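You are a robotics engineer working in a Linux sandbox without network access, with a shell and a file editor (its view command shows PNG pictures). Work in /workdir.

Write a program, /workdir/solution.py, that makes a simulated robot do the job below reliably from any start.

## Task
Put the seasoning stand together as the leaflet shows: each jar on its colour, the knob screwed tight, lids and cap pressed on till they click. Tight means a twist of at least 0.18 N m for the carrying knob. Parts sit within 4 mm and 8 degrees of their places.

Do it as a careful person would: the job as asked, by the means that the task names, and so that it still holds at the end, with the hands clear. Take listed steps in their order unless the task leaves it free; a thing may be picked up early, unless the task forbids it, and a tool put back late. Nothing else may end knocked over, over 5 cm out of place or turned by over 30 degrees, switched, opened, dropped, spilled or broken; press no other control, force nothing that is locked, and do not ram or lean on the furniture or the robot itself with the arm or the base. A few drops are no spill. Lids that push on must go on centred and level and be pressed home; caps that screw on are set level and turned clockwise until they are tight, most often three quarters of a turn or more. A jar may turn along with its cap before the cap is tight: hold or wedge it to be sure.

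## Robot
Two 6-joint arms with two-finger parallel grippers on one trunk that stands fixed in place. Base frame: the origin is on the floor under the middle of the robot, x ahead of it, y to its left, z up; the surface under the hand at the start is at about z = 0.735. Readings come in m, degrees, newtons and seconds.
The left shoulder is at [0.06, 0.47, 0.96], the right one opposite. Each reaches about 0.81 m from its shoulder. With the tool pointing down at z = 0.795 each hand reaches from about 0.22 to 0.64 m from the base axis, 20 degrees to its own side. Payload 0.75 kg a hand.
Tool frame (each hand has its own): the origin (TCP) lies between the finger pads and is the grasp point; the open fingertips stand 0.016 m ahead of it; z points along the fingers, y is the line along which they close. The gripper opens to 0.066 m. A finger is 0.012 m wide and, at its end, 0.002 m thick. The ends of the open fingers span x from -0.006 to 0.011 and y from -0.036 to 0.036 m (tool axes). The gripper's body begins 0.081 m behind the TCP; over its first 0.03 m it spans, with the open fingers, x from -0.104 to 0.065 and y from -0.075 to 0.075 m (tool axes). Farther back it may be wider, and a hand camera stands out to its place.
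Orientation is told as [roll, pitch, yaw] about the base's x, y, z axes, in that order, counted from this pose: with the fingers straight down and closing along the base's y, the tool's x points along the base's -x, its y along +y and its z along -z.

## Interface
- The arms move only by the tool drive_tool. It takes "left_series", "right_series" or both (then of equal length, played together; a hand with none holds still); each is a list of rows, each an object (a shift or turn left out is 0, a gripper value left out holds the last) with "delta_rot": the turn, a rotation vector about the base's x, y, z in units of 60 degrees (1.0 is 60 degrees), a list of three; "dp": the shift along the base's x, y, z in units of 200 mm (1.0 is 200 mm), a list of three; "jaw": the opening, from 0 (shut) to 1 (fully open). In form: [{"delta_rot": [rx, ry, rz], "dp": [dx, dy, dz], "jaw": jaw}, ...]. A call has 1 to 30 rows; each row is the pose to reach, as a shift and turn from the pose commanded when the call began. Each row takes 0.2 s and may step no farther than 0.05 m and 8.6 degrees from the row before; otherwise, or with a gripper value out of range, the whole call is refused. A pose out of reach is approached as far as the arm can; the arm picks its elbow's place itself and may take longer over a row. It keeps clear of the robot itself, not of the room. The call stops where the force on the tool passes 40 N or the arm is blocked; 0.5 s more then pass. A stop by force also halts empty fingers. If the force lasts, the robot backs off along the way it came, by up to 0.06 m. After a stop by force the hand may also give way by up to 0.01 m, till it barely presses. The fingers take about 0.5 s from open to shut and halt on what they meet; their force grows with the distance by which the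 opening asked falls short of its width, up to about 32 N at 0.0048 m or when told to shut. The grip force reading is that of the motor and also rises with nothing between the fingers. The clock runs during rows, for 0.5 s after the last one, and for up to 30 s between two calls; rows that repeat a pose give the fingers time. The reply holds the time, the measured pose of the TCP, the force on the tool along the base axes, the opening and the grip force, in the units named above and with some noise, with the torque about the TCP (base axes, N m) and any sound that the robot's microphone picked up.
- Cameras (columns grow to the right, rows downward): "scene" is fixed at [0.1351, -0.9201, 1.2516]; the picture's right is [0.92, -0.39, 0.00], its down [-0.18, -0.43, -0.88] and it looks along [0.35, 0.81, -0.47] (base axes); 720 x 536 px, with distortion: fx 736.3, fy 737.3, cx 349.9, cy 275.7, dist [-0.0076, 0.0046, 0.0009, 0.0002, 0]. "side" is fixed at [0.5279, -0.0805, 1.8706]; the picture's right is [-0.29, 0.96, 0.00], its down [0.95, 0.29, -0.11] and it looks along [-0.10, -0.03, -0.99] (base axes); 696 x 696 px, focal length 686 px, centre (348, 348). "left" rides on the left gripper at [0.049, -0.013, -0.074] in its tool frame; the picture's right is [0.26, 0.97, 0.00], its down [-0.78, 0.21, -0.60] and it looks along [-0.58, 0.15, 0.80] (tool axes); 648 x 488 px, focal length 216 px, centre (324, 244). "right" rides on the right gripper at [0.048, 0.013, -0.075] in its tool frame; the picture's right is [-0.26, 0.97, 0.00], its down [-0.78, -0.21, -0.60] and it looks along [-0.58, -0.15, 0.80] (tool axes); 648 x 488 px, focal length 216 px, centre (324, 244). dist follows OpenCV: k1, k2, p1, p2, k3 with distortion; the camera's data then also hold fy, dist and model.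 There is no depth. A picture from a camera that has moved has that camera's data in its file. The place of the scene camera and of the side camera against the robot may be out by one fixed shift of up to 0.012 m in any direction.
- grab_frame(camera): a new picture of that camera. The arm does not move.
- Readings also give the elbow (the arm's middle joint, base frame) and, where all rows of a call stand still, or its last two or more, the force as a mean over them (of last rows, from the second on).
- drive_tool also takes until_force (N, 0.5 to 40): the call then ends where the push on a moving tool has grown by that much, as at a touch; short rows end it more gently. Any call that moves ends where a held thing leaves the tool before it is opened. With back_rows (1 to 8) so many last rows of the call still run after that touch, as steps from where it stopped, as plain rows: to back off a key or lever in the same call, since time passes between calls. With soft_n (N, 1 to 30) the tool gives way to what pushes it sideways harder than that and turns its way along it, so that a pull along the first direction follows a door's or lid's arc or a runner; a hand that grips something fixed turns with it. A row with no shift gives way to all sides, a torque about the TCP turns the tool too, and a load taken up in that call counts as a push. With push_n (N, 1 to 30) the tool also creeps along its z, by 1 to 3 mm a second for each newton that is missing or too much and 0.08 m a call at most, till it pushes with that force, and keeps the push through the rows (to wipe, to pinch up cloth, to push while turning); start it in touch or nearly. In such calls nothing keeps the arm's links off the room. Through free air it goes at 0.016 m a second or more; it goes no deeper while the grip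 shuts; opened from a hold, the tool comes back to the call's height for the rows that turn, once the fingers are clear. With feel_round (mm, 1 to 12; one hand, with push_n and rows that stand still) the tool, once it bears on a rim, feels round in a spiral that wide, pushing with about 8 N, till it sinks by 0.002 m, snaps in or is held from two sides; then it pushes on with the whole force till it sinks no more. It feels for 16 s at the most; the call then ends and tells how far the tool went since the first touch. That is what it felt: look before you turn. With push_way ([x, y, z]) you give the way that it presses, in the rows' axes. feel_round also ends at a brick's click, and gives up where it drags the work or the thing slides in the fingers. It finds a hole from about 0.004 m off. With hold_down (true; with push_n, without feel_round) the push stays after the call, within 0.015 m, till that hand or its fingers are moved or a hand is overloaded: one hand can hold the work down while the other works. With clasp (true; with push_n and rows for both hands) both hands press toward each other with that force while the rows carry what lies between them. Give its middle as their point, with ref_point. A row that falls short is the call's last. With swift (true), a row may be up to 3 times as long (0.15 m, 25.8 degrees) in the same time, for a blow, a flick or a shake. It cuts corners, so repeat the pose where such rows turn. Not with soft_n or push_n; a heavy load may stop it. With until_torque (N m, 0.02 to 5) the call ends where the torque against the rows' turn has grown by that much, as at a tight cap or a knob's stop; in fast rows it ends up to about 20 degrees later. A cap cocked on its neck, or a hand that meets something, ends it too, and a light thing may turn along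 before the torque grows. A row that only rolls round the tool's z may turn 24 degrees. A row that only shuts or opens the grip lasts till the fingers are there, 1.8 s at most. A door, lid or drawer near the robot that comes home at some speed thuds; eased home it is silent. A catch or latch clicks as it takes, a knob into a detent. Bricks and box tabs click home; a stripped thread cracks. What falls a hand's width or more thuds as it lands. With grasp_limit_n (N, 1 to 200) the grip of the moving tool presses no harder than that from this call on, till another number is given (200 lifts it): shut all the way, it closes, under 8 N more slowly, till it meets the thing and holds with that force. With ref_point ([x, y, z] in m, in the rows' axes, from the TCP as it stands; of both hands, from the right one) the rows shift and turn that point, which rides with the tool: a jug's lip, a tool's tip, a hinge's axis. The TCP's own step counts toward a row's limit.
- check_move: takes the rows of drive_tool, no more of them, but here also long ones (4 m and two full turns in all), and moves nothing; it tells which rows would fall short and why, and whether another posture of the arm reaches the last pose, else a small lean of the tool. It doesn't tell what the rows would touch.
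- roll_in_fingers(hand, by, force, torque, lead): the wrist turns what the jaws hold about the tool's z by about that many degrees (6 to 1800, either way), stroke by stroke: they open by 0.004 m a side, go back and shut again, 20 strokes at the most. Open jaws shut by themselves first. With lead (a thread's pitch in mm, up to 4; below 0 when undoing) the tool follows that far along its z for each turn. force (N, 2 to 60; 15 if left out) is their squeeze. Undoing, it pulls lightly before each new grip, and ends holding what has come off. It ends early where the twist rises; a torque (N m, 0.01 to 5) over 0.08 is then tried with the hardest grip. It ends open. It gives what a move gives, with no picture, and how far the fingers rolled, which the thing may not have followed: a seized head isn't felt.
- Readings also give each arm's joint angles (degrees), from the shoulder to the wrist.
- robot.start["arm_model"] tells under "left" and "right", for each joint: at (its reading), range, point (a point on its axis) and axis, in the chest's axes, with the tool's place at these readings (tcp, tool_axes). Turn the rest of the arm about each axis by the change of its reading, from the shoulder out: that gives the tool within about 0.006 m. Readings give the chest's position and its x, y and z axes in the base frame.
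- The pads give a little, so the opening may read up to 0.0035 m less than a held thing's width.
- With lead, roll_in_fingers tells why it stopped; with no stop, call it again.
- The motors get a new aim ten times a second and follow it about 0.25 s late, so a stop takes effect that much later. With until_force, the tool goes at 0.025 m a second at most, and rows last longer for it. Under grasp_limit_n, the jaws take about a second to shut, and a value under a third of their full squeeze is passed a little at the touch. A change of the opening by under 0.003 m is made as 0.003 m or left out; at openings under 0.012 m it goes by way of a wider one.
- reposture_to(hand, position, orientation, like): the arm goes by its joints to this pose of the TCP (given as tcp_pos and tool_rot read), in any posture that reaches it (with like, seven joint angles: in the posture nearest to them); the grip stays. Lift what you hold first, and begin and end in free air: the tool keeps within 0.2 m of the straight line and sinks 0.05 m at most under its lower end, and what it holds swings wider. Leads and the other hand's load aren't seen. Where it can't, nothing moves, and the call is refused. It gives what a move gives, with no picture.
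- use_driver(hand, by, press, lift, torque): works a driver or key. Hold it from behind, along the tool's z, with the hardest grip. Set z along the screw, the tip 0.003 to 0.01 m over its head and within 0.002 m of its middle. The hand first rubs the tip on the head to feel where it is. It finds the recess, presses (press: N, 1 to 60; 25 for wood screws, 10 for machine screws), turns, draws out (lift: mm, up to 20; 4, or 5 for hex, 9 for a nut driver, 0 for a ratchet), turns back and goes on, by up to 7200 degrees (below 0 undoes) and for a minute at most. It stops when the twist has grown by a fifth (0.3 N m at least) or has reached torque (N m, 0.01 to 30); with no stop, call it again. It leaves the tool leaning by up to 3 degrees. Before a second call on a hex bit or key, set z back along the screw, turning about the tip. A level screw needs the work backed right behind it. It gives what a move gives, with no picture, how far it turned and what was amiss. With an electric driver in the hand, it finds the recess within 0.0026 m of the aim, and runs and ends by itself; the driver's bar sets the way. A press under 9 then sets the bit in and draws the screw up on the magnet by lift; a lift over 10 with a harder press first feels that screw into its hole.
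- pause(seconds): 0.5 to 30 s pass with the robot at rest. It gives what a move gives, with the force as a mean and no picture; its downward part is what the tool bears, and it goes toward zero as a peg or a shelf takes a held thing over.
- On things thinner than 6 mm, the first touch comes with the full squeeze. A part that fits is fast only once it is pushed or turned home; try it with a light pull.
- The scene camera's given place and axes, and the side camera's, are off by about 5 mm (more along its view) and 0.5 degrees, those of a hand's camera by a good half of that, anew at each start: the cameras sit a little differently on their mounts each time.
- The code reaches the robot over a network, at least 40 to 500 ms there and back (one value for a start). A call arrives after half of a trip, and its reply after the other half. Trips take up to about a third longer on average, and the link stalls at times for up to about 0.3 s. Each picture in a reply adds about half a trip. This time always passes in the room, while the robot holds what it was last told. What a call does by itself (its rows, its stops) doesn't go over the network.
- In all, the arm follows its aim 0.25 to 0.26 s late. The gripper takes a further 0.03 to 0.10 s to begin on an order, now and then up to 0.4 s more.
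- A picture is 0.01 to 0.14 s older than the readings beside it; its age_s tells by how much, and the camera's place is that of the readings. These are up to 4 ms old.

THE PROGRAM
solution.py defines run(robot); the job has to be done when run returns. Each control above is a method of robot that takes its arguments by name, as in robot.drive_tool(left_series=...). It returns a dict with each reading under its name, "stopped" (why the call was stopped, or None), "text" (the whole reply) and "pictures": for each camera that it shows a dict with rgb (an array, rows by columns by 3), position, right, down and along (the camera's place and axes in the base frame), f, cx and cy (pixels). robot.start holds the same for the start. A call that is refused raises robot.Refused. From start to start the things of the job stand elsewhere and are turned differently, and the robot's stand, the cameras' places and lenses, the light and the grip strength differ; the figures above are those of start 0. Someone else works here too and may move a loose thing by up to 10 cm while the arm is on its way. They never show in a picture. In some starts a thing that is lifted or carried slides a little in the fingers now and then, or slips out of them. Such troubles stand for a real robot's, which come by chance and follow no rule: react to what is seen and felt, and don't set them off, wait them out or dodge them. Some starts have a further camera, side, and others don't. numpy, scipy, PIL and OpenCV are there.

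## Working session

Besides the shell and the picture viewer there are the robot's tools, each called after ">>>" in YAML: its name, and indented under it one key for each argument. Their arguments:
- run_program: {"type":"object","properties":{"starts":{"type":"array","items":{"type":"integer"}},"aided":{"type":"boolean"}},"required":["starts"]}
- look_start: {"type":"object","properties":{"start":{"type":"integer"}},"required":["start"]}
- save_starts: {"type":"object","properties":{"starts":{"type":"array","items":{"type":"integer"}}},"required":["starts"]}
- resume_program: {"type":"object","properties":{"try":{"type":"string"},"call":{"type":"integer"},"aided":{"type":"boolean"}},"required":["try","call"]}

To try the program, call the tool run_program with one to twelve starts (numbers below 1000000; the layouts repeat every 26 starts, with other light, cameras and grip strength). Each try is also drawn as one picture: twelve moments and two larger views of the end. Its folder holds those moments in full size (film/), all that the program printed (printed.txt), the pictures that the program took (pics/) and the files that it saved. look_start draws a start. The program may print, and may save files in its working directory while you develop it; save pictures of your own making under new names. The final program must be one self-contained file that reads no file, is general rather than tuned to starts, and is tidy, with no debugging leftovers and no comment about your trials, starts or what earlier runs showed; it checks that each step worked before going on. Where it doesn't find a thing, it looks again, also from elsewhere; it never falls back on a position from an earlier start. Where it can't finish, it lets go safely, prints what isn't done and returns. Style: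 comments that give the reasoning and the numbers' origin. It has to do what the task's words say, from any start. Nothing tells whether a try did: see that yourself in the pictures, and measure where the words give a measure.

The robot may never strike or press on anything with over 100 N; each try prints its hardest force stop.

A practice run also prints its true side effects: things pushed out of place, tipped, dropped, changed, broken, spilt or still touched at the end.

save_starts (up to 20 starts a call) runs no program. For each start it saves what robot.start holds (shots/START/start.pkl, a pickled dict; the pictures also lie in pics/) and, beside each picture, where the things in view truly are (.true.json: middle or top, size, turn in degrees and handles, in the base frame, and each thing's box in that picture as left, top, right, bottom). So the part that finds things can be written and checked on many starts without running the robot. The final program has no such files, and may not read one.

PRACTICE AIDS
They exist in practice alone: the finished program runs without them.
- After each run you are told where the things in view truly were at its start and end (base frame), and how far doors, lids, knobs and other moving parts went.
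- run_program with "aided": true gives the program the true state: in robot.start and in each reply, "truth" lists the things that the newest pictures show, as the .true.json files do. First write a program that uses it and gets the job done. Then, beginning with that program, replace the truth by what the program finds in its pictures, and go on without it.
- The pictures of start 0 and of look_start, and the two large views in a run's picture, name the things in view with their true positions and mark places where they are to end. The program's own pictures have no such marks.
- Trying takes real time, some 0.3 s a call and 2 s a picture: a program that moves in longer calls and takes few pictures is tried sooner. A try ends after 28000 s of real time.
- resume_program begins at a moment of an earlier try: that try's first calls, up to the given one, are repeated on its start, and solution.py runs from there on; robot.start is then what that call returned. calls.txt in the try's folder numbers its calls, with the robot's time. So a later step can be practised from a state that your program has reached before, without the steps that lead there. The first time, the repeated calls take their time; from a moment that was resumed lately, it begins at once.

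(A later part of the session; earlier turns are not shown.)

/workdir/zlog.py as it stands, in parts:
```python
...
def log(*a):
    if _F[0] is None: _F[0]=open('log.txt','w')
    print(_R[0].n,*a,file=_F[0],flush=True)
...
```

>>> run_program:
  starts: [0,1,2,3,6,7,13,14]
  aided: true

```text
start 0: the program ran to its end; ended at 2034 s after 1524 calls; force stops 1, the hardest at 40 N; side effects: none; picture: runs/016_start0/film.png
truly, at the start (base frame, m): bamboo spacer middle [0.375, -0.25, 0.745], turned -82.0 degrees; bamboo guard plate middle [0.595, 0.229, 0.763], turned -90.0 degrees; chilli jar middle [0.419, -0.31, 0.78], turned -52.0 degrees; sugar jar middle [0.405, -0.473, 0.78], turned 106.0 degrees; peanut jar middle [0.528, -0.311, 0.78], turned -90.0 degrees; pickle jar middle [0.524, -0.414, 0.78], turned -74.0 degrees; bamboo spoon middle [0.445, 0.319, 0.796], turned -90.0 degrees; bamboo spoon middle [0.445, 0.259, 0.796], turned -90.0 degrees; bamboo spoon middle [0.445, 0.199, 0.796], turned -90.0 degrees; bamboo spoon middle [0.445, 0.139, 0.796], turned -90.0 degrees; toothpick pot middle [0.61, 0.044, 0.78], turned -162.0 degrees; carrying knob middle [0.51, -0.231, 0.79], turned -90.0 degrees; jar lid middle [0.602, -0.13, 0.757], turned -179.0 degrees; jar lid middle [0.648, -0.24, 0.757], turned -89.0 degrees; jar lid middle [0.625, -0.311, 0.757], turned -90.0 degrees; jar lid middle [0.643, -0.468, 0.757], turned -154.0 degrees
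truly, at the end (base frame, m): bamboo spacer middle [0.467, -0.057, 0.78], turned 59.0 degrees; bamboo guard plate middle [0.467, -0.057, 0.797], turned -84.0 degrees; chilli jar middle [0.425, -0.005, 0.79], turned -63.0 degrees; sugar jar middle [0.437, -0.116, 0.79], turned 162.0 degrees; peanut jar middle [0.214, 0.277, 0.76], turned -55.0 degrees; pickle jar middle [0.507, -0.107, 0.79], turned -3.0 degrees; bamboo spoon middle [0.418, 0.047, 0.806], turned -84.0 degrees; bamboo spoon middle [0.512, -0.16, 0.806], turned -82.0 degrees; bamboo spoon middle [0.442, -0.168, 0.806], turned -82.0 degrees; bamboo spoon middle [0.487, 0.055, 0.806], turned -81.0 degrees; toothpick pot middle [0.419, -0.062, 0.79], turned -178.0 degrees; carrying knob middle [0.466, -0.057, 0.845], turned -83.0 degrees; jar lid middle [0.51, -0.009, 0.769], turned -71.0 degrees; jar lid middle [0.479, -0.001, 0.822], turned -101.0 degrees; jar lid middle [0.496, 0.003, 0.809], turned -44.0 degrees; jar lid middle [0.49, 0.006, 0.782], turned -104.0 degrees
the knob slipped out of the fingers; trying again
the peanut jar isn't seen where it was; trying again
the peanut jar slipped out of the fingers; trying again
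Not done: the peanut jar
the lid 3 isn't seen where it was; trying again
the lid 4 has been moved; trying again
the lid 3 doesn't go in; trying again
Not done: the lid 1
the lid 1 isn't seen where it was; trying again
Not done: the lid 1
Not done: the lid 1
Not done: the lid 1
the spoon 4 doesn't go in; trying again
the pot isn't seen where it was; trying again
thing):
                                   ~~~~~~~~~~^^^^^^^
  File "solution.py", line 1161, in holds
    seat = self.seat
           ^^^^^^^^^
  File "solution.py", line 1148, in seat
    return self.on.pose @ self.offset
           ~~~~~~~~~~~~~^~~~~~~~~~~~~
ValueError: matmul: Input operand 0 does not have enough dimensions (has 0, gufunc core with signature (n?,k),(k,m?)->(n?,m?) requires 1)

done 12 calls 1524 real 4328 cpu 438

start 1: the program ran to its end; ended at 1935 s after 1439 calls; force stops 2, the hardest at 40 N; side effects: none; picture: runs/016_start1/film.png
truly, at the start (base frame, m): bamboo spacer middle [0.362, -0.197, 0.75], turned -116.0 degrees; bamboo guard plate middle [0.595, 0.229, 0.763], turned -90.0 degrees; chilli jar middle [0.364, -0.262, 0.77], turned 75.0 degrees; sugar jar middle [0.443, -0.444, 0.78], turned -144.0 degrees; peanut jar middle [0.528, -0.311, 0.78], turned -90.0 degrees; pickle jar middle [0.543, -0.403, 0.78], turned -154.0 degrees; bamboo spoon middle [0.445, 0.319, 0.796], turned -90.0 degrees; bamboo spoon middle [0.445, 0.259, 0.796], turned -90.0 degrees; bamboo spoon middle [0.445, 0.199, 0.796], turned -90.0 degrees; bamboo spoon middle [0.445, 0.139, 0.796], turned -90.0 degrees; toothpick pot middle [0.66, 0.057, 0.78], turned -99.0 degrees; carrying knob middle [0.51, -0.231, 0.79], turned -90.0 degrees; jar lid middle [0.643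, -0.126, 0.757], turned 10.0 degrees; jar lid middle [0.624, -0.234, 0.757], turned -157.0 degrees; jar lid middle [0.625, -0.311, 0.757], turned -90.0 degrees; jar lid middle [0.634, -0.454, 0.757], turned -115.0 degrees
truly, at the end (base frame, m): bamboo spacer middle [0.481, -0.043, 0.78], turned -147.0 degrees; bamboo guard plate middle [0.482, -0.042, 0.797], turned -85.0 degrees; chilli jar middle [0.44, 0.011, 0.79], turned -142.0 degrees; sugar jar middle [0.443, -0.444, 0.78], turned -145.0 degrees; peanut jar middle [0.511, 0.016, 0.79], turned -59.0 degrees; pickle jar middle [0.521, -0.096, 0.79], turned -88.0 degrees; bamboo spoon middle [0.505, 0.067, 0.807], turned -59.0 degrees; bamboo spoon middle [0.445, 0.259, 0.796], turned -90.0 degrees; bamboo spoon middle [0.445, 0.199, 0.796], turned -90.0 degrees; bamboo spoon middle [0.436, 0.062, 0.806], turned -85.0 degrees; toothpick pot middle [0.436, -0.048, 0.79], turned -81.0 degrees; carrying knob middle [0.481, -0.043, 0.845], turned -72.0 degrees; jar lid middle [0.643, -0.126, 0.757], turned 10.0 degrees; jar lid middle [0.624, -0.234, 0.757], turned -157.0 degrees; jar lid middle [0.625, -0.311, 0.757], turned -90.0 degrees; jar lid middle [0.634, -0.454, 0.757], turned -115.0 degrees
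o in; trying again
the fingers didn't close on the sugar jar as they should; trying again
  return _methods._mean(a, axis=axis, dtype=dtype,
  ret = ret.dtype.type(ret / rcount)
  ret = um.true_divide(
Not done: the sugar jar
the fingers didn't close on the lid 4 as they should; trying again
the fingers didn't close on the lid 2 as they should; trying again
the fingers didn't close on the lid 1 as they should; trying again
the fingers didn't close on the lid 3 as they should; trying again
Not done: the lid 1
Not done: the lid 1
Not done: the lid 1
Not done: the lid 1
the fingers didn't close on the spoon 1 as they should; trying again
the fingers didn't close on the spoon 1 as they should; trying again
the fingers didn't close on the spoon 1 as they should; trying again
the fingers didn't close on the spoon 1 as they should; trying again
the fingers didn't close on the spoon 1 as they should; trying again
the fingers didn't close on the spoon 1 as they should; trying again
the fingers didn't close on the spoon 1 as they should; trying again
the fingers didn't close on the spoon 1 as they should; trying again
the fingers didn't close on the spoon 1 as they should; trying again
Not done: the spoon 1
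the fingers didn't close on the spoon 1 as they should; trying again
the fingers didn't close on the spoon 1 as they should; trying again
the fingers didn't close on the spoon 1 as they should; trying again
the fingers didn't close on the spoon 1 as they should; trying again
the fingers didn't close on the spoon 1 as they should; trying again
the fingers didn't close on the spoon 1 as they should; trying again
the fingers didn't close on the spoon 1 as they should; trying again
the fingers didn't close on the spoon 1 as they should; trying again
the fingers didn't close on the spoon 1 as they should; trying again
the fingers didn't close on the spoon 1 as they should; trying again
Not done: the spoon 1
Not done: the cap
done 9 calls 1439 real 3756 cpu 319

start 2: the program ran to its end; ended at 1671 s after 1113 calls; force stops 12, the hardest at 64 N; side effects: none; picture: runs/016_start2/film.png
truly, at the start (base frame, m): bamboo spacer middle [0.377, -0.146, 0.75], turned 29.0 degrees; bamboo guard plate middle [0.595, 0.329, 0.763], turned -90.0 degrees; chilli jar middle [0.422, -0.211, 0.78], turned -21.0 degrees; sugar jar middle [0.33, -0.338, 0.76], turned -95.0 degrees; peanut jar middle [0.553, -0.197, 0.78], turned 160.0 degrees; pickle jar middle [0.539, -0.332, 0.78], turned -161.0 degrees; bamboo spoon middle [0.445, 0.419, 0.796], turned -90.0 degrees; bamboo spoon middle [0.445, 0.359, 0.796], turned -90.0 degrees; bamboo spoon middle [0.445, 0.299, 0.796], turned -90.0 degrees; bamboo spoon middle [0.445, 0.239, 0.796], turned -90.0 degrees; toothpick pot middle [0.597, 0.09, 0.78], turned -74.0 degrees; carrying knob middle [0.51, -0.131, 0.79], turned -90.0 degrees; jar lid middle [0.602, -0.038, 0.757], turned -176.0 degrees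; jar lid middle [0.625, -0.121, 0.757], turned -90.0 degrees; jar lid middle [0.625, -0.211, 0.757], turned -90.0 degrees; jar lid middle [0.623, -0.364, 0.757], turned -136.0 degrees
truly, at the end (base frame, m): bamboo spacer middle [0.562, 0.016, 0.78], turned 61.0 degrees; bamboo guard plate middle [0.562, 0.016, 0.797], turned -103.0 degrees; chilli jar middle [0.54, 0.077, 0.79], turned 45.0 degrees; sugar jar middle [0.516, -0.031, 0.79], turned 141.0 degrees; peanut jar middle [0.607, 0.064, 0.79], turned 157.0 degrees; pickle jar middle [0.584, -0.044, 0.79], turned -115.0 degrees; bamboo spoon middle [0.541, 0.401, 0.799], turned -107.0 degrees; bamboo spoon middle [0.523, 0.359, 0.796], turned -95.0 degrees; bamboo spoon middle [0.516, 0.297, 0.797], turned -96.0 degrees; bamboo spoon middle [0.511, 0.239, 0.796], turned -95.0 degrees; toothpick pot middle [0.658, 0.067, 0.78], turned -74.0 degrees; carrying knob middle [0.562, 0.016, 0.845], turned -90.0 degrees; jar lid middle [0.302, 0.25, 0.747], turned -62.0 degrees; jar lid middle [0.207, -0.335, 0.747], turned -94.0 degrees; jar lid middle [0.367, 0.181, 0.747], turned 53.0 degrees; jar lid middle [0.54, 0.077, 0.83], turned -36.0 degrees
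the fingers didn't close on the sugar jar as they should; trying again
the fingers didn't close on the sugar jar as they should; trying again
the lid 3 doesn't go in; trying again
Not done: the lid 1
the lid 1 doesn't go in; trying again
Not done: the lid 1
the lid 2 isn't seen where it was; trying again
the base isn't seen where it was; trying again
the lid 2 isn't seen where it was; trying again
Not done: the lid 1
Not done: the lid 1
Not done: the spoon 1
Not done: the spoon 1
the fingers didn't close on the spoon 4 as they should; trying again
the fingers didn't close on the spoon 3 as they should; trying again
the left hand met something on its way; trying again
= thing.middle, grid(-0.15, 0.15, -0.15, 0.15, 4 * MM)
                   ^^^^^^^^^^^^
  File "solution.py", line 796, in middle
    return apply(self.pose, self.kind.middle)
  File "solution.py", line 35, in apply
    moved = np.asarray(points) @ np.swapaxes(pose[..., :3, :3], -1, -2)
                                             ~~~~^^^^^^^^^^^^^
TypeError: 'NoneType' object is not subscriptable

done 10 calls 1113 real 3709 cpu 310

start 3: the program ran to its end; ended at 2395 s after 1805 calls; force stops 20, the hardest at 59 N; side effects: sn peanut is still touched; sn spoon2 is still touched; picture: runs/016_start3/film.png
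truly, at the start (base frame, m): bamboo spacer middle [0.539, -0.298, 0.76], turned 65.0 degrees; bamboo guard plate middle [0.595, 0.229, 0.763], turned -90.0 degrees; chilli jar middle [0.455, -0.276, 0.78], turned -16.0 degrees; sugar jar middle [0.454, -0.459, 0.78], turned -159.0 degrees; peanut jar middle [0.356, -0.207, 0.77], turned -116.0 degrees; pickle jar middle [0.528, -0.401, 0.78], turned -90.0 degrees; bamboo spoon middle [0.445, 0.319, 0.796], turned -90.0 degrees; bamboo spoon middle [0.445, 0.259, 0.796], turned -90.0 degrees; bamboo spoon middle [0.445, 0.199, 0.796], turned -90.0 degrees; bamboo spoon middle [0.445, 0.139, 0.796], turned -90.0 degrees; toothpick pot middle [0.613, -0.036, 0.78], turned -72.0 degrees; carrying knob middle [0.55, -0.235, 0.76], turned -166.0 degrees; jar lid middle [0.618, -0.142, 0.757], turned 28.0 degrees; jar lid middle [0.625, -0.221, 0.757], turned -90.0 degrees; jar lid middle [0.649, -0.312, 0.757], turned 0.0 degrees; jar lid middle [0.612, -0.446, 0.757], turned -150.0 degrees
truly, at the end (base frame, m): bamboo spacer middle [0.306, 0.019, 0.78], turned 120.0 degrees; bamboo guard plate middle [0.306, 0.018, 0.797], turned -59.0 degrees; chilli jar middle [0.249, 0.05, 0.79], turned -29.0 degrees; sugar jar middle [0.303, -0.048, 0.79], turned -94.0 degrees; peanut jar middle [0.203, 0.267, 0.788], turned 86.0 degrees; pickle jar middle [0.364, -0.014, 0.79], turned 18.0 degrees; bamboo spoon middle [0.219, 0.088, 0.806], turned -95.0 degrees; bamboo spoon middle [0.32, 0.157, 0.755], turned -61.0 degrees; bamboo spoon middle [0.257, 0.243, 0.796], turned -94.0 degrees; bamboo spoon middle [0.296, 0.23, 0.751], turned -63.0 degrees; toothpick pot middle [0.004, -0.184, 0.059], turned 109.0 degrees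; carrying knob middle [0.305, 0.018, 0.845], turned 152.0 degrees; jar lid middle [0.194, 0.267, 0.75], turned -61.0 degrees; jar lid middle [0.528, -0.117, 0.757], turned -77.0 degrees; jar lid middle [0.571, -0.2, 0.757], turned 13.0 degrees; jar lid middle [0.567, -0.339, 0.757], turned -136.0 degrees
here it was; trying again
the spoon 3 isn't seen where it was; trying again
the pot isn't seen where it was; trying again
the spoon 3 isn't seen where it was; trying again
the spoon 3 isn't seen where it was; trying again
the spoon 3 isn't seen where it was; trying again
Not done: the pot
the fingers didn't close on the cap as they should; trying again
the spoon 3 isn't seen where it was; trying again
the spoon 3 isn't seen where it was; trying again
the spoon 3 isn't seen where it was; trying again
the fingers didn't close on the cap as they should; trying again
the left hand met something on its way; trying again
the spoon 3 isn't seen where it was; trying again
the spoon 3 isn't seen where it was; trying again
the fingers didn't close on the cap as they should; trying again
the spoon 3 isn't seen where it was; trying again
the left hand met something on its way; trying again
the spoon 3 isn't seen where it was; trying again
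the fingers didn't close on the cap as they should; trying again
the spoon 3 isn't seen where it was; trying again
the spoon 3 isn't seen where it was; trying again
the spoon 3 isn't seen where it was; trying again
the fingers didn't close on the cap as they should; trying again
the spoon 3 isn't seen where it was; trying again
the spoon 3 isn't seen where it was; trying again
the spoon 3 isn't seen where it was; trying again
the fingers didn't close on the cap as they should; trying again
the spoon 3 isn't seen where it was; trying again
the spoon 3 isn't seen where it was; trying again
the spoon 3 isn't seen where it was; trying again
the fingers didn't close on the cap as they should; trying again
the spoon 3 isn't seen where it was; trying again
the spoon 3 isn't seen where it was; trying again
the spoon 3 isn't seen where it was; trying again
the fingers didn't close on the cap as they should; trying again
the spoon 3 isn't seen where it was; trying again
the spoon 3 isn't seen where it was; trying again
the spoon 3 isn't seen where it was; trying again
the fingers didn't close on the cap as they should; trying again
the spoon 3 isn't seen where it was; trying again
the spoon 3 isn't seen where it was; trying again
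the spoon 3 isn't seen where it was; trying again
the fingers didn't close on the cap as they should; trying again
the spoon 3 isn't seen where it was; trying again
the spoon 3 isn't seen where it was; trying again
the spoon 3 isn't seen where it was; trying again
Not done: the cap
done 8 calls 1805 real 4969 cpu 599

start 6: the program ran to its end; ended at 1181 s after 821 calls; force stops 9, the hardest at 67 N; side effects: none; picture: runs/016_start6/film.png
truly, at the start (base frame, m): bamboo spacer middle [0.509, -0.352, 0.76], turned -95.0 degrees; bamboo guard plate middle [0.595, 0.229, 0.763], turned -90.0 degrees; chilli jar middle [0.435, -0.377, 0.78], turned 170.0 degrees; sugar jar middle [0.453, -0.464, 0.78], turned 170.0 degrees; peanut jar middle [0.325, -0.217, 0.76], turned 80.0 degrees; pickle jar middle [0.532, -0.454, 0.78], turned 177.0 degrees; bamboo spoon middle [0.445, 0.319, 0.796], turned -90.0 degrees; bamboo spoon middle [0.445, 0.259, 0.796], turned -90.0 degrees; bamboo spoon middle [0.445, 0.199, 0.796], turned -90.0 degrees; bamboo spoon middle [0.445, 0.139, 0.796], turned -90.0 degrees; toothpick pot middle [0.66, 0.013, 0.78], turned 114.0 degrees; carrying knob middle [0.53, -0.242, 0.76], turned -136.0 degrees; jar lid middle [0.625, -0.131, 0.757], turned -90.0 degrees; jar lid middle [0.625, -0.221, 0.757], turned -90.0 degrees; jar lid middle [0.62, -0.481, 0.756], turned -71.0 degrees; jar lid middle [0.644, -0.398, 0.757], turned 7.0 degrees
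truly, at the end (base frame, m): bamboo spacer middle [0.493, -0.047, 0.78], turned -95.0 degrees; bamboo guard plate middle [0.493, -0.047, 0.797], turned -117.0 degrees; chilli jar middle [0.485, 0.019, 0.79], turned -77.0 degrees; sugar jar middle [0.436, -0.083, 0.79], turned -176.0 degrees; peanut jar middle [0.195, 0.141, 0.76], turned 0.0 degrees; pickle jar middle [0.499, -0.114, 0.79], turned -118.0 degrees; bamboo spoon middle [0.445, 0.319, 0.796], turned -90.0 degrees; bamboo spoon middle [0.445, 0.259, 0.796], turned -90.0 degrees; bamboo spoon middle [0.445, 0.199, 0.796], turned -90.0 degrees; bamboo spoon middle [0.445, 0.139, 0.796], turned -118.0 degrees; toothpick pot middle [0.66, 0.013, 0.78], turned 114.0 degrees; carrying knob middle [0.492, -0.047, 0.845], turned 95.0 degrees; jar lid middle [0.625, -0.131, 0.757], turned -90.0 degrees; jar lid middle [0.625, -0.221, 0.757], turned -90.0 degrees; jar lid middle [0.301, 0.33, 0.747], turned 83.0 degrees; jar lid middle [0.644, -0.398, 0.757], turned 6.0 degrees
the fingers didn't close on the peanut jar as they should; trying again
the fingers didn't close on the peanut jar as they should; trying again
the fingers didn't close on the peanut jar as they should; trying again
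the fingers didn't close on the peanut jar as they should; trying again
the fingers didn't close on the peanut jar as they should; trying again
the fingers didn't close on the peanut jar as they should; trying again
the fingers didn't close on the peanut jar as they should; trying again
the fingers didn't close on the peanut jar as they should; trying again
the fingers didn't close on the peanut jar as they should; trying again
Not done: the peanut jar
the pickle jar slipped out of the fingers; trying again
the lid 4 doesn't go in; trying again
the fingers didn't close on the lid 1 as they should; trying again
the right hand met something on its way; trying again
= thing.middle, grid(-0.15, 0.15, -0.15, 0.15, 4 * MM)
                   ^^^^^^^^^^^^
  File "solution.py", line 796, in middle
    return apply(self.pose, self.kind.middle)
  File "solution.py", line 35, in apply
    moved = np.asarray(points) @ np.swapaxes(pose[..., :3, :3], -1, -2)
                                             ~~~~^^^^^^^^^^^^^
TypeError: 'NoneType' object is not subscriptable

done 6 calls 821 real 2595 cpu 322

start 7: the program ran to its end; ended at 1431 s after 822 calls; force stops 0; side effects: none; picture: runs/016_start7/film.png
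truly, at the start (base frame, m): bamboo spacer middle [0.342, -0.016, 0.75], turned 13.0 degrees; bamboo guard plate middle [0.595, 0.429, 0.763], turned -90.0 degrees; chilli jar middle [0.45, -0.128, 0.78], turned -33.0 degrees; sugar jar middle [0.448, -0.304, 0.774], turned -59.0 degrees; peanut jar middle [0.528, -0.111, 0.78], turned -90.0 degrees; pickle jar middle [0.528, -0.201, 0.78], turned -90.0 degrees; bamboo spoon middle [0.445, 0.519, 0.796], turned -90.0 degrees; bamboo spoon middle [0.445, 0.459, 0.796], turned -90.0 degrees; bamboo spoon middle [0.445, 0.399, 0.796], turned -90.0 degrees; bamboo spoon middle [0.445, 0.339, 0.796], turned -90.0 degrees; toothpick pot middle [0.607, 0.191, 0.78], turned 175.0 degrees; carrying knob middle [0.51, -0.031, 0.79], turned -90.0 degrees; jar lid middle [0.605, 0.128, 0.757], turned 64.0 degrees; jar lid middle [0.596, -0.033, 0.757], turned -6.0 degrees; jar lid middle [0.625, -0.111, 0.757], turned -90.0 degrees; jar lid middle [0.617, -0.221, 0.757], turned -122.0 degrees
truly, at the end (base frame, m): bamboo spacer middle [0.479, 0.141, 0.78], turned 32.0 degrees; bamboo guard plate middle [0.48, 0.142, 0.797], turned -90.0 degrees; chilli jar middle [0.443, 0.198, 0.79], turned -5.0 degrees; sugar jar middle [0.445, 0.085, 0.79], turned 49.0 degrees; peanut jar middle [0.515, 0.199, 0.79], turned -100.0 degrees; pickle jar middle [0.515, 0.085, 0.79], turned -150.0 degrees; bamboo spoon middle [0.516, 0.033, 0.807], turned -90.0 degrees; bamboo spoon middle [0.443, 0.25, 0.806], turned -90.0 degrees; bamboo spoon middle [0.513, 0.249, 0.806], turned -90.0 degrees; bamboo spoon middle [0.445, 0.034, 0.806], turned -90.0 degrees; toothpick pot middle [0.433, 0.141, 0.79], turned -167.0 degrees; carrying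 knob middle [0.48, 0.142, 0.845], turned -106.0 degrees; jar lid middle [0.605, 0.128, 0.757], turned 64.0 degrees; jar lid middle [0.607, 0.027, 0.757], turned -11.0 degrees; jar lid middle [0.515, 0.199, 0.83], turned -13.0 degrees; jar lid middle [0.617, -0.221, 0.757], turned -122.0 degrees
the lid 3 isn't seen where it was; trying again
Not done: the lid 1
Not done: the lid 1
Not done: the lid 1
done 14 calls 822 real 2881 cpu 224

start 13: the program ran to its end; ended at 1923 s after 1149 calls; force stops 1, the hardest at 40 N; side effects: none; picture: runs/016_start13/film.png
truly, at the start (base frame, m): bamboo spacer middle [0.394, -0.273, 0.75], turned 110.0 degrees; bamboo guard plate middle [0.645, 0.179, 0.763], turned -90.0 degrees; chilli jar middle [0.494, -0.394, 0.78], turned 175.0 degrees; sugar jar middle [0.452, -0.519, 0.78], turned 35.0 degrees; peanut jar middle [0.578, -0.361, 0.78], turned -90.0 degrees; pickle jar middle [0.564, -0.441, 0.78], turned -17.0 degrees; bamboo spoon middle [0.495, 0.269, 0.796], turned -90.0 degrees; bamboo spoon middle [0.495, 0.209, 0.796], turned -90.0 degrees; bamboo spoon middle [0.495, 0.149, 0.796], turned -90.0 degrees; bamboo spoon middle [0.495, 0.089, 0.796], turned -90.0 degrees; toothpick pot middle [0.665, -0.043, 0.78], turned -105.0 degrees; carrying knob middle [0.582, -0.283, 0.76], turned 11.0 degrees; jar lid middle [0.675, -0.181, 0.757], turned -90.0 degrees; jar lid middle [0.675, -0.271, 0.757], turned -90.0 degrees; jar lid middle [0.681, -0.386, 0.757], turned -63.0 degrees; jar lid middle [0.644, -0.532, 0.756], turned -16.0 degrees
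truly, at the end (base frame, m): bamboo spacer middle [0.551, -0.096, 0.78], turned 78.0 degrees; bamboo guard plate middle [0.551, -0.095, 0.797], turned -103.0 degrees; chilli jar middle [0.527, -0.033, 0.79], turned -117.0 degrees; sugar jar middle [0.505, -0.144, 0.79], turned 87.0 degrees; peanut jar middle [0.595, -0.048, 0.79], turned 39.0 degrees; pickle jar middle [0.572, -0.156, 0.79], turned 39.0 degrees; bamboo spoon middle [0.539, 0.017, 0.806], turned -103.0 degrees; bamboo spoon middle [0.495, 0.209, 0.796], turned -90.0 degrees; bamboo spoon middle [0.495, 0.149, 0.796], turned -90.0 degrees; bamboo spoon middle [0.489, 0.092, 0.796], turned -91.0 degrees; toothpick pot middle [0.328, -0.171, 0.77], turned 168.0 degrees; carrying knob middle [0.55, -0.095, 0.845], turned 143.0 degrees; jar lid middle [0.595, -0.048, 0.83], turned -108.0 degrees; jar lid middle [0.675, -0.271, 0.757], turned -90.0 degrees; jar lid middle [0.681, -0.386, 0.757], turned -63.0 degrees; jar lid middle [0.644, -0.533, 0.756], turned -16.0 degrees
 again
the fingers didn't close on the spoon 1 as they should; trying again
the fingers didn't close on the spoon 1 as they should; trying again
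the fingers didn't close on the spoon 1 as they should; trying again
the fingers didn't close on the spoon 1 as they should; trying again
the fingers didn't close on the spoon 1 as they should; trying again
the fingers didn't close on the spoon 1 as they should; trying again
the fingers didn't close on the spoon 1 as they should; trying again
the fingers didn't close on the spoon 1 as they should; trying again
Not done: the spoon 1
the fingers didn't close on the spoon 1 as they should; trying again
the fingers didn't close on the spoon 1 as they should; trying again
the fingers didn't close on the spoon 1 as they should; trying again
the fingers didn't close on the spoon 1 as they should; trying again
the fingers didn't close on the spoon 1 as they should; trying again
the fingers didn't close on the spoon 1 as they should; trying again
the fingers didn't close on the spoon 1 as they should; trying again
the fingers didn't close on the spoon 1 as they should; trying again
the fingers didn't close on the spoon 1 as they should; trying again
the fingers didn't close on the spoon 1 as they should; trying again
Not done: the spoon 1
Not done: the spoon 1
the fingers didn't close on the pot as they should; trying again
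  return _methods._mean(a, axis=axis, dtype=dtype,
  ret = ret.dtype.type(ret / rcount)
  ret = um.true_divide(
the right hand met something on its way; trying again
= thing.middle, grid(-0.15, 0.15, -0.15, 0.15, 4 * MM)
                   ^^^^^^^^^^^^
  File "solution.py", line 796, in middle
    return apply(self.pose, self.kind.middle)
  File "solution.py", line 35, in apply
    moved = np.asarray(points) @ np.swapaxes(pose[..., :3, :3], -1, -2)
                                             ~~~~^^^^^^^^^^^^^
TypeError: 'NoneType' object is not subscriptable

done 9 calls 1149 real 3362 cpu 442

start 14: the program ran to its end; ended at 2037 s after 1445 calls; force stops 0; side effects: none; picture: runs/016_start14/film.png
truly, at the start (base frame, m): bamboo spacer middle [0.44, -0.178, 0.76], turned -90.0 degrees; bamboo guard plate middle [0.595, 0.279, 0.763], turned -90.0 degrees; chilli jar middle [0.324, -0.208, 0.76], turned 83.0 degrees; sugar jar middle [0.407, -0.364, 0.78], turned -133.0 degrees; peanut jar middle [0.493, -0.26, 0.78], turned -174.0 degrees; pickle jar middle [0.553, -0.343, 0.78], turned 47.0 degrees; bamboo spoon middle [0.445, 0.369, 0.796], turned -90.0 degrees; bamboo spoon middle [0.445, 0.309, 0.796], turned -90.0 degrees; bamboo spoon middle [0.445, 0.249, 0.796], turned -90.0 degrees; bamboo spoon middle [0.445, 0.189, 0.796], turned -90.0 degrees; toothpick pot middle [0.703, 0.18, 0.77], turned 143.0 degrees; carrying knob middle [0.534, -0.169, 0.76], turned -24.0 degrees; jar lid middle [0.603, -0.092, 0.757], turned 161.0 degrees; jar lid middle [0.625, -0.171, 0.757], turned -90.0 degrees; jar lid middle [0.625, -0.261, 0.757], turned -90.0 degrees; jar lid middle [0.519, -0.435, 0.755], turned -155.0 degrees
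truly, at the end (base frame, m): bamboo spacer middle [0.483, -0.01, 0.78], turned -67.0 degrees; bamboo guard plate middle [0.482, -0.009, 0.799], turned -88.0 degrees; chilli jar middle [0.324, -0.208, 0.76], turned 83.0 degrees; sugar jar middle [0.312, -0.434, 0.76], turned 66.0 degrees; peanut jar middle [0.516, 0.047, 0.79], turned -76.0 degrees; pickle jar middle [0.519, -0.064, 0.79], turned 78.0 degrees; bamboo spoon middle [0.445, 0.189, 0.796], turned -90.0 degrees; bamboo spoon middle [0.498, 0.169, 0.751], turned -48.0 degrees; bamboo spoon middle [0.445, 0.249, 0.796], turned -90.0 degrees; bamboo spoon middle [0.426, 0.085, 0.806], turned -96.0 degrees; toothpick pot middle [0.436, -0.01, 0.79], turned 121.0 degrees; carrying knob middle [0.296, 0.002, 0.75], turned -78.0 degrees; jar lid middle [0.212, -0.122, 0.747], turned 93.0 degrees; jar lid middle [0.625, -0.171, 0.757], turned -90.0 degrees; jar lid middle [0.625, -0.261, 0.757], turned -90.0 degrees; jar lid middle [0.519, -0.436, 0.755], turned -155.0 degrees
 as they should; trying again
the fingers didn't close on the chilli jar as they should; trying again
the fingers didn't close on the chilli jar as they should; trying again
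Not done: the chilli jar
the fingers didn't close on the sugar jar as they should; trying again
the fingers didn't close on the sugar jar as they should; trying again
  return _methods._mean(a, axis=axis, dtype=dtype,
  ret = ret.dtype.type(ret / rcount)
  ret = um.true_divide(
Not done: the sugar jar
the fingers didn't close on the lid 3 as they should; trying again
the fingers didn't close on the lid 3 as they should; trying again
the fingers didn't close on the lid 3 as they should; trying again
the fingers didn't close on the lid 3 as they should; trying again
the fingers didn't close on the lid 3 as they should; trying again
the fingers didn't close on the lid 3 as they should; trying again
the fingers didn't close on the lid 3 as they should; trying again
the fingers didn't close on the lid 3 as they should; trying again
the fingers didn't close on the lid 3 as they should; trying again
the fingers didn't close on the lid 3 as they should; trying again
Not done: the lid 1
the fingers didn't close on the lid 4 as they should; trying again
the fingers didn't close on the lid 1 as they should; trying again
the fingers didn't close on the lid 3 as they should; trying again
the fingers didn't close on the lid 2 as they should; trying again
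Not done: the lid 1
Not done: the lid 1
Not done: the lid 1
the fingers didn't close on the spoon 1 as they should; trying again
the fingers didn't close on the spoon 1 as they should; trying again
the fingers didn't close on the spoon 1 as they should; trying again
the fingers didn't close on the spoon 3 as they should; trying again
the base isn't seen where it was; trying again
the spoon 3 has been moved; trying again
Not done: the spoon 1
Not done: the spoon 1
Not done: the spoon 1
Not done: the spoon 1
done 6 calls 1445 real 3294 cpu 453
```

```bash
cd /workdir && cat > lg.sh <<'E'
#!/bin/bash
# lg.sh RUN [from to] [all]
f=$(ls -d /workdir/runs/$1* | tail -1)/log.txt
if [ -z "$2" ]; then grep -E "^[0-9]+ (TAKE|RECOVER|EARLY|  DONE|   STOP|   >|  press)" $f | cut -c1-${W:-170}
else awk -v a=$2 -v b=$3 '$1>=a && $1<=b' $f | cut -c1-${W:-170}; fi
E
chmod +x lg.sh; ./lg.sh 016_start7
```

```text
30 EARLY None None
30 TAKE spacer(z1.0): left at[ 0.  0. 19.] pitch 7 q[-58.  51.  67.  -4.  56.  -0.] op 38 cost 2.4 to [481. 140. 766.] z1.0
54   DONE spacer foot [-0.7 -0.4 20. ] tilt [-0.4 -0.2] | base foot [-0.5  0.7  0. ] tilt [0. 0.] yaw -0.1  TRUE d[ 2.  5. -0.] tilt 0 yaw 32.0
54 TAKE plate(z1.0): left at[-35. 104.   4.] pitch 0 q[ 8. 45. 77. -2. 59.  5.] op 58 cost 1.9 to [480. 140. 794.] z1.0
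91   DONE plate foot [ 0.4  0.6 49.2] tilt [-0.  -0.1] yaw 0.1 | base foot [-0.9  0.2  0. ] tilt [0. 0.] yaw -0.1  TRUE d[2. 5. 0.] tilt 0 yaw -90.0
91 TAKE knob(z1.0): left at[ 0.  0. 79.] pitch 30 q[-48.  56.  47.   1.  48.  -7.] op 49 cost 2.8 to [480. 139. 805.] z1.0
130   DONE knob foot [ 0.7 -0.2 59. ] tilt [0.3 0.1] | base foot [-1.3  1.1  0. ] tilt [0. 0.] yaw -0.4  TRUE d[-1.  6.  2.] tilt 0 yaw -77.0
230    STOP stopped in row 6 (left hand): the torque grew by the amount asked; the commanded pose is now the measured one
235    STOP stopped in row 3 (left hand): the torque grew by the amount asked; the commanded pose is now the measured one
238 TAKE peanut jar(z1.0): right at[ 0.  0. 58.] pitch 14 q[37. 47. 65.  2. 53. -8.] op 66 cost 4.3 to [290.  -0. 735.] z1.0
256   DONE peanut jar foot [-187.4 -137.8  -10.4] tilt [ 0.4 -1.2] | base foot [-2.6 -0.9  0. ] tilt [0. 0.] yaw 0.4  TRUE d[1. 3. 0.] tilt 0 yaw -77.0
256 TAKE peanut jar(z1.0): left at[ 0.  0. 58.] pitch 7 q[-63.  41.  79.  -1.  56.  -6.] op 66 cost 2.2 to [515. 193. 758.] z1.0
342   DONE peanut jar foot [34.4 55.5  9.8] tilt [1.  1.3] | base foot [-2.9 -2.2  0. ] tilt [0. 0.] yaw 0.4  TRUE d[1. 7. 0.] tilt 0 yaw -105.0
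342 TAKE pickle jar(z1.0): right at[ 0.  0. 58.] pitch 42 q[  15.   48.   73.   48.   67. -112.] op 66 cost 4.7 to [514.  80. 758.] z1.0
373   DONE pickle jar foot [ 35.9 -56.8   8.9] tilt [-0.6  0.4] | base foot [-2.1 -2.1  0. ] tilt [0. 0.] yaw 0.4  TRUE d[-0.  4.  1.] tilt 0 yaw -150.0
373 TAKE chilli jar(z1.0): right at[ 0.  0. 58.] pitch 7 q[41. 38. 82.  1. 51. -3.] op 66 cost 3.9 to [290.  -0. 735.] z1.0
388   DONE chilli jar foot [-189.7 -139.   -10. ] tilt [0.5 0.5] | base foot [-2.3 -1.1  0. ] tilt [0. 0.] yaw 0.4  TRUE d[1. 2. 0.] tilt 0 yaw -20.0
388 TAKE chilli jar(z1.0): left at[ 0.  0. 58.] pitch 0 q[-62.  44.  72.  -3.  65.  -5.] op 66 cost 2.0 to [445. 194. 758.] z1.0
416   DONE chilli jar foot [-35.6  57.1   9.7] tilt [-0.2 -0.2] | base foot [-2.7 -2.   0. ] tilt [0. 0.] yaw 0.4  TRUE d[-1.  4.  0.] tilt 0 yaw -5.0
416 TAKE sugar jar(z1.0): right at[ 0.  0. 58.] pitch 28 q[ 31.  24. 112. -26.  38. 107.] op 66 cost 3.5 to [444.  82. 758.] z1.0
486   DONE sugar jar foot [-34.8 -56.6   9.7] tilt [-0.1 -0. ] | base foot [-2.  -2.2  0. ] tilt [0. 0.] yaw 0.3  TRUE d[1. 2. 0.] tilt 0 yaw 49.0
486 TAKE lid 2(z1.0): right at[ 0.  0. 20.] pitch 28 q[33. 60. 52. -1. 38.  5.] op 30 cost 5.6 to [290. 120. 735.] z1.0
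502   DONE lid 2 foot [-190.1  -20.5   -9.8] tilt [0.1 0.3] | base foot [-1.5 -2.2  0. ] tilt [0. 0.] yaw 0.4  TRUE d[-0.  0. -1.] tilt 0 yaw -48.0
502 TAKE lid 2(z1.0): left at[ 0.  0. 20.] pitch 0 q[-55.  32. 104.  -2.  44.   2.] op 30 cost 2.5 to [516. 197. 818.] z1.0
537    > heard: snap
537   press True [  1.6   0.8 -10. ] F [ 6. -3.  1.]
540   DONE lid 2 foot [36.1 55.6 69.4] tilt [4.  2.3] | base foot [-2.6 -2.   0. ] tilt [0. 0.] yaw 0.4  TRUE d[-2.  4.  3.] tilt 0 yaw -13.0
540 TAKE lid 3(z1.0): right at[ 0.  0. 19.] pitch 42 q[ 38.  59.  59.  15.  19. -18.] op 30 cost 5.4 to [515.  82. 817.] z1.0
543 RECOVER the lid 3 isn't seen where it was ['lid 3']
552 TAKE spoon 4(z1.0): left at[ 0.  0. 61.] pitch 18 q[ 17.  23. 111. -26.  50. 106.] op 28 cost 3.5 to [515.  32. 758.] z1.0
603   DONE spoon 4 foot [  35.  -108.6   10.1] tilt [-0.6 -0.5] yaw -0.4 | base foot [-2.2 -0.9  0. ] tilt [0. 0.] yaw 0.6  TRUE d[ 4. -0. -0.] tilt 1 yaw -90.0
603 TAKE spoon 1(z1.0): left at[ 0.  0. 61.] pitch 9 q[-14.  22. 110. -13.  45.  66.] op 28 cost 2.4 to [443.  34. 758.] z1.0
630   DONE spoon 1 foot [ -35.2 -108.4    9.5] tilt [-0.4  0.7] yaw 0.1 | base foot [-2.9 -1.5  0. ] tilt [0. 0.] yaw 0.7  TRUE d[ 4.  6. -1.] tilt 0 yaw -90.0
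630 TAKE spoon 2(z1.0): left at[ 0.  0. 61.] pitch 0 q[-10.  22. 109.  -2.  50.  64.] op 28 cost 2.1 to [511. 245. 758.] z1.0
691   DONE spoon 2 foot [ 33.9 106.5  10.6] tilt [ 0.3 -0.5] yaw -1.2 | base foot [-2.9 -0.1  0. ] tilt [0. 0.] yaw 0.8  TRUE d[ 3.  5. -2.] tilt 0 yaw -90.0
691 TAKE spoon 3(z1.0): left at[ 0.  0. 61.] pitch 0 q[ -1.  22. 110.  -3.  49.  73.] op 28 cost 2.1 to [441. 246. 758.] z1.0
741   DONE spoon 3 foot [-35.1 107.9  10. ] tilt [0.1 0.8] yaw -1.2 | base foot [-2.7 -1.5  0. ] tilt [0. 0.] yaw 0.5  TRUE d[ 1.  5. -0.] tilt 0 yaw -90.0
741 TAKE pot(z1.0): left at[ 0.  0. 66.] pitch 14 q[-26.  53.  52.  -3.  61.   1.] op 38 cost 2.9 to [431. 137. 758.] z1.0
774   DONE pot foot [-46.9   0.1   9.7] tilt [ 0.7 -0.5] | base foot [-2.4 -2.4  0. ] tilt [0. 0.] yaw 0.6  TRUE d[3. 6. 1.] tilt 0 yaw -167.0
774 TAKE cap(z1.0): left at[ 0.  0. 12.] pitch 14 q[-19.  56.  57.  -2.  53.  -7.] op 46 cost 2.9 to [431. 135. 818.] z1.0
817    > heard: snap
818   press True [  1.    0.6 -11.1] F [-1.  0.  2.]
821   DONE cap foot [-47.6   0.2  74.4] tilt [1.4 0.6] | base foot [-2.8 -2.5  0. ] tilt [0. 0.] yaw 0.5 
```

```bash
cd /workdir && ls && wc -l src/*.py && ls runs | tail -20 && cat mk.sh lg.sh zlog.py
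```

```text
E.pkl
V.pkl
V2.pkl
VS0.pkl
__pycache__
an1.py
an10.py
an11.py
an12.py
an13.py
an14.py
an2.py
an3.py
an4.py
an5.py
an6.py
an7.py
an8.py
an9.py
ba.py
ba2.py
ba3.py
ba4.py
cal1.py
crop.py
dev.py
e1.py
e2.py
ed.py
exp.py
f1.py
f2.py
f3.py
f4.py
f5.py
fl.py
kin.py
lg.sh
lib0.py
m1.py
m2.py
mk.sh
mont.py
o1.txt
o2.txt
pics
plot.py
rp.py
runs
shots
solution.py
src
src_bak1
start0
t1.py
t2.py
t3.py
t4.py
t5.py
t6.py
t7.py
t8.py
v
x1.py
x2.py
x3.py
x4.py
x5.py
x6.py
x7.py
xlib.py
zdev.py
zlog.py
  239 src/a_geom.py
  114 src/b_parts.py
  191 src/c_see.py
  233 src/d_arm.py
  211 src/e_world.py
  130 src/f_plan.py
  201 src/g_grip.py
  207 src/h_hand.py
   77 src/i_screw.py
  241 src/j_find.py
  149 src/k_job.py
 1993 total
015_start54
015_start56
015_start58
015_start59
015_start62
015_start65
015_start66
015_start67
015_start68
015_start69
015_start70
015_start75
016_start0
016_start1
016_start13
016_start14
016_start2
016_start3
016_start6
016_start7
#!/bin/bash
cd /workdir; cat src/[a-y]_*.py zdev.py "$@" > solution.py; python -m py_compile solution.py && wc -l solution.py
#!/bin/bash
# lg.sh RUN [from to] [all]
f=$(ls -d /workdir/runs/$1* | tail -1)/log.txt
if [ -z "$2" ]; then grep -E "^[0-9]+ (TAKE|RECOVER|EARLY|  DONE|   STOP|   >|  press)" $f | cut -c1-${W:-170}
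else awk -v a=$2 -v b=$3 '$1>=a && $1<=b' $f | cut -c1-${W:-170}; fi
_F=[None]
def log(*a):
    if _F[0] is None: _F[0]=open('log.txt','w')
    print(_R[0].n,*a,file=_F[0],flush=True)
_R=[None]; STAT=[]
def wrap_fn(owner,name,before=None,after=None):
    f=owner[name] if isinstance(owner,dict) else getattr(owner,name)
    def g(*a,**k):
        if before: before(*a,**k)
        r=f(*a,**k)
        if after: after(r,*a,**k)
        return r
    if isinstance(owner,dict): owner[name]=g
    else: setattr(owner,name,g)
G=globals()
def truth_of(W,t):
    T=[x for x in (W.robot.truth or []) if t.name.split()[0] in x['name'] and ('lid' in x['name'])==(t.kind is LID)]
    if not T: return ''
    x=min(T,key=lambda x:np.linalg.norm(x['centre']-t.middle)); return ' TRUE d%s tilt %s yaw %s'%(((x['centre']-t.middle)/MM).round(),x['tilt'],x['yaw'])
wrap_fn(G,'take',lambda W,t,m:log('TAKE',desc(t,m)),lambda r,W,t,m:log('  held',inhand(t),m.arm.width))
wrap_fn(G,'locate',None,lambda r,W,t,*a:log('LOCATE',t.name,r,*([(t.middle/MM).round(),'axis',t.pose[:3,2].round(2).tolist(),truth_of(W,t)] if r else [])))
wrap_fn(Search,'best',None,lambda r,S,*a:log('  best',S.thing.name,'%.2f'%r[0]))
wrap_fn(G,'fetch_early',None,lambda r,W,s:log('EARLY',r[0] and r[0].name,r[1] and r[1].pose[:3,3]/MM))
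wrap_fn(G,'recover',lambda W,tr,g:log('RECOVER',tr,[t.name for t in tr.lost]))
wrap_fn(Carry,'__init__',None,None)
wrap_fn(Carry,'approach',lambda c:log('  carry cost %.1f q'%c.cost,(c.arm.joints_for(c.tool(c.spot.pose[:3,3]))/DEG).round(),'op',round(c.opening/MM)))
def _off(c,m): return (c.thing.pose[:3,3]-m.place)/MM
_M=[None]
wrap_fn(Carry,'enter',lambda c,m:_M.__setitem__(0,m),lambda r,c,m:log('  in',m.on.name,_off(c,m),inhand(c.thing)))
wrap_fn(Carry,'hover',None,lambda r,c,m,a:log('    hover',_off(c,m),'tilt',np.arcsin(c.thing.pose[:2,2])/DEG))
wrap_fn(Carry,'move',None,lambda r,c,*a,**k:log('      sunk',_off(c,_M[0]),'F',c.arm.force.round()))
wrap_fn(Carry,'press',None,lambda r,c:log('  press',r,_off(c,_M[0]),'F',c.arm.force.round()))
wrap_fn(Carry,'let_go',None,lambda r,c:log('  DONE',rel(c.world,c.thing),'|',rel(c.world,c.world.base),truth_of(c.world,c.thing)))
wrap_fn(Wrench,'stroke',None,lambda r,w:log('   stroke',r,'went %d'%((w.high-w.angle())/DEG),rel(w.world,w.knob),'|',rel(w.world,w.world.plate)[-8:],'|',rel(w.world,w.world.base)))
wrap_fn(World,'look',None,lambda v,W,a,*th:log('        look',' '.join('%s %d/%d'%(t.name,f.share*100,f.count) for t,f in v.fits.items())))
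_DONE=[]
wrap_fn(G,'bring',lambda W,p,g:(save(W,'b%04d'%W.robot.n,[t and t.name for t in _DONE]),log('BRING',p[0].name)),None)
RESUME=None
def run(robot):
    R=_R[0]=Rec(robot); W=None
    try:
        if RESUME:
            W,names=restore(R,RESUME); _DONE.extend(n and named(W,n) for n in names)
            for a in W.arms: a.read(robot.start)
        else:
            W=World(R); survey(W)
        assemble(W,leaflet(W),_DONE)
        for a in W.arms: rest(W,a)
    except BaseException: log(traceback.format_exc()); print(traceback.format_exc()[-400:])
    pickle.dump(R.log,open('log.pkl','wb')); print('done',sum(map(bool,_DONE)),'calls',R.n,'real',round(time.time()-R.t0),'cpu',round(time.process_time()))
```

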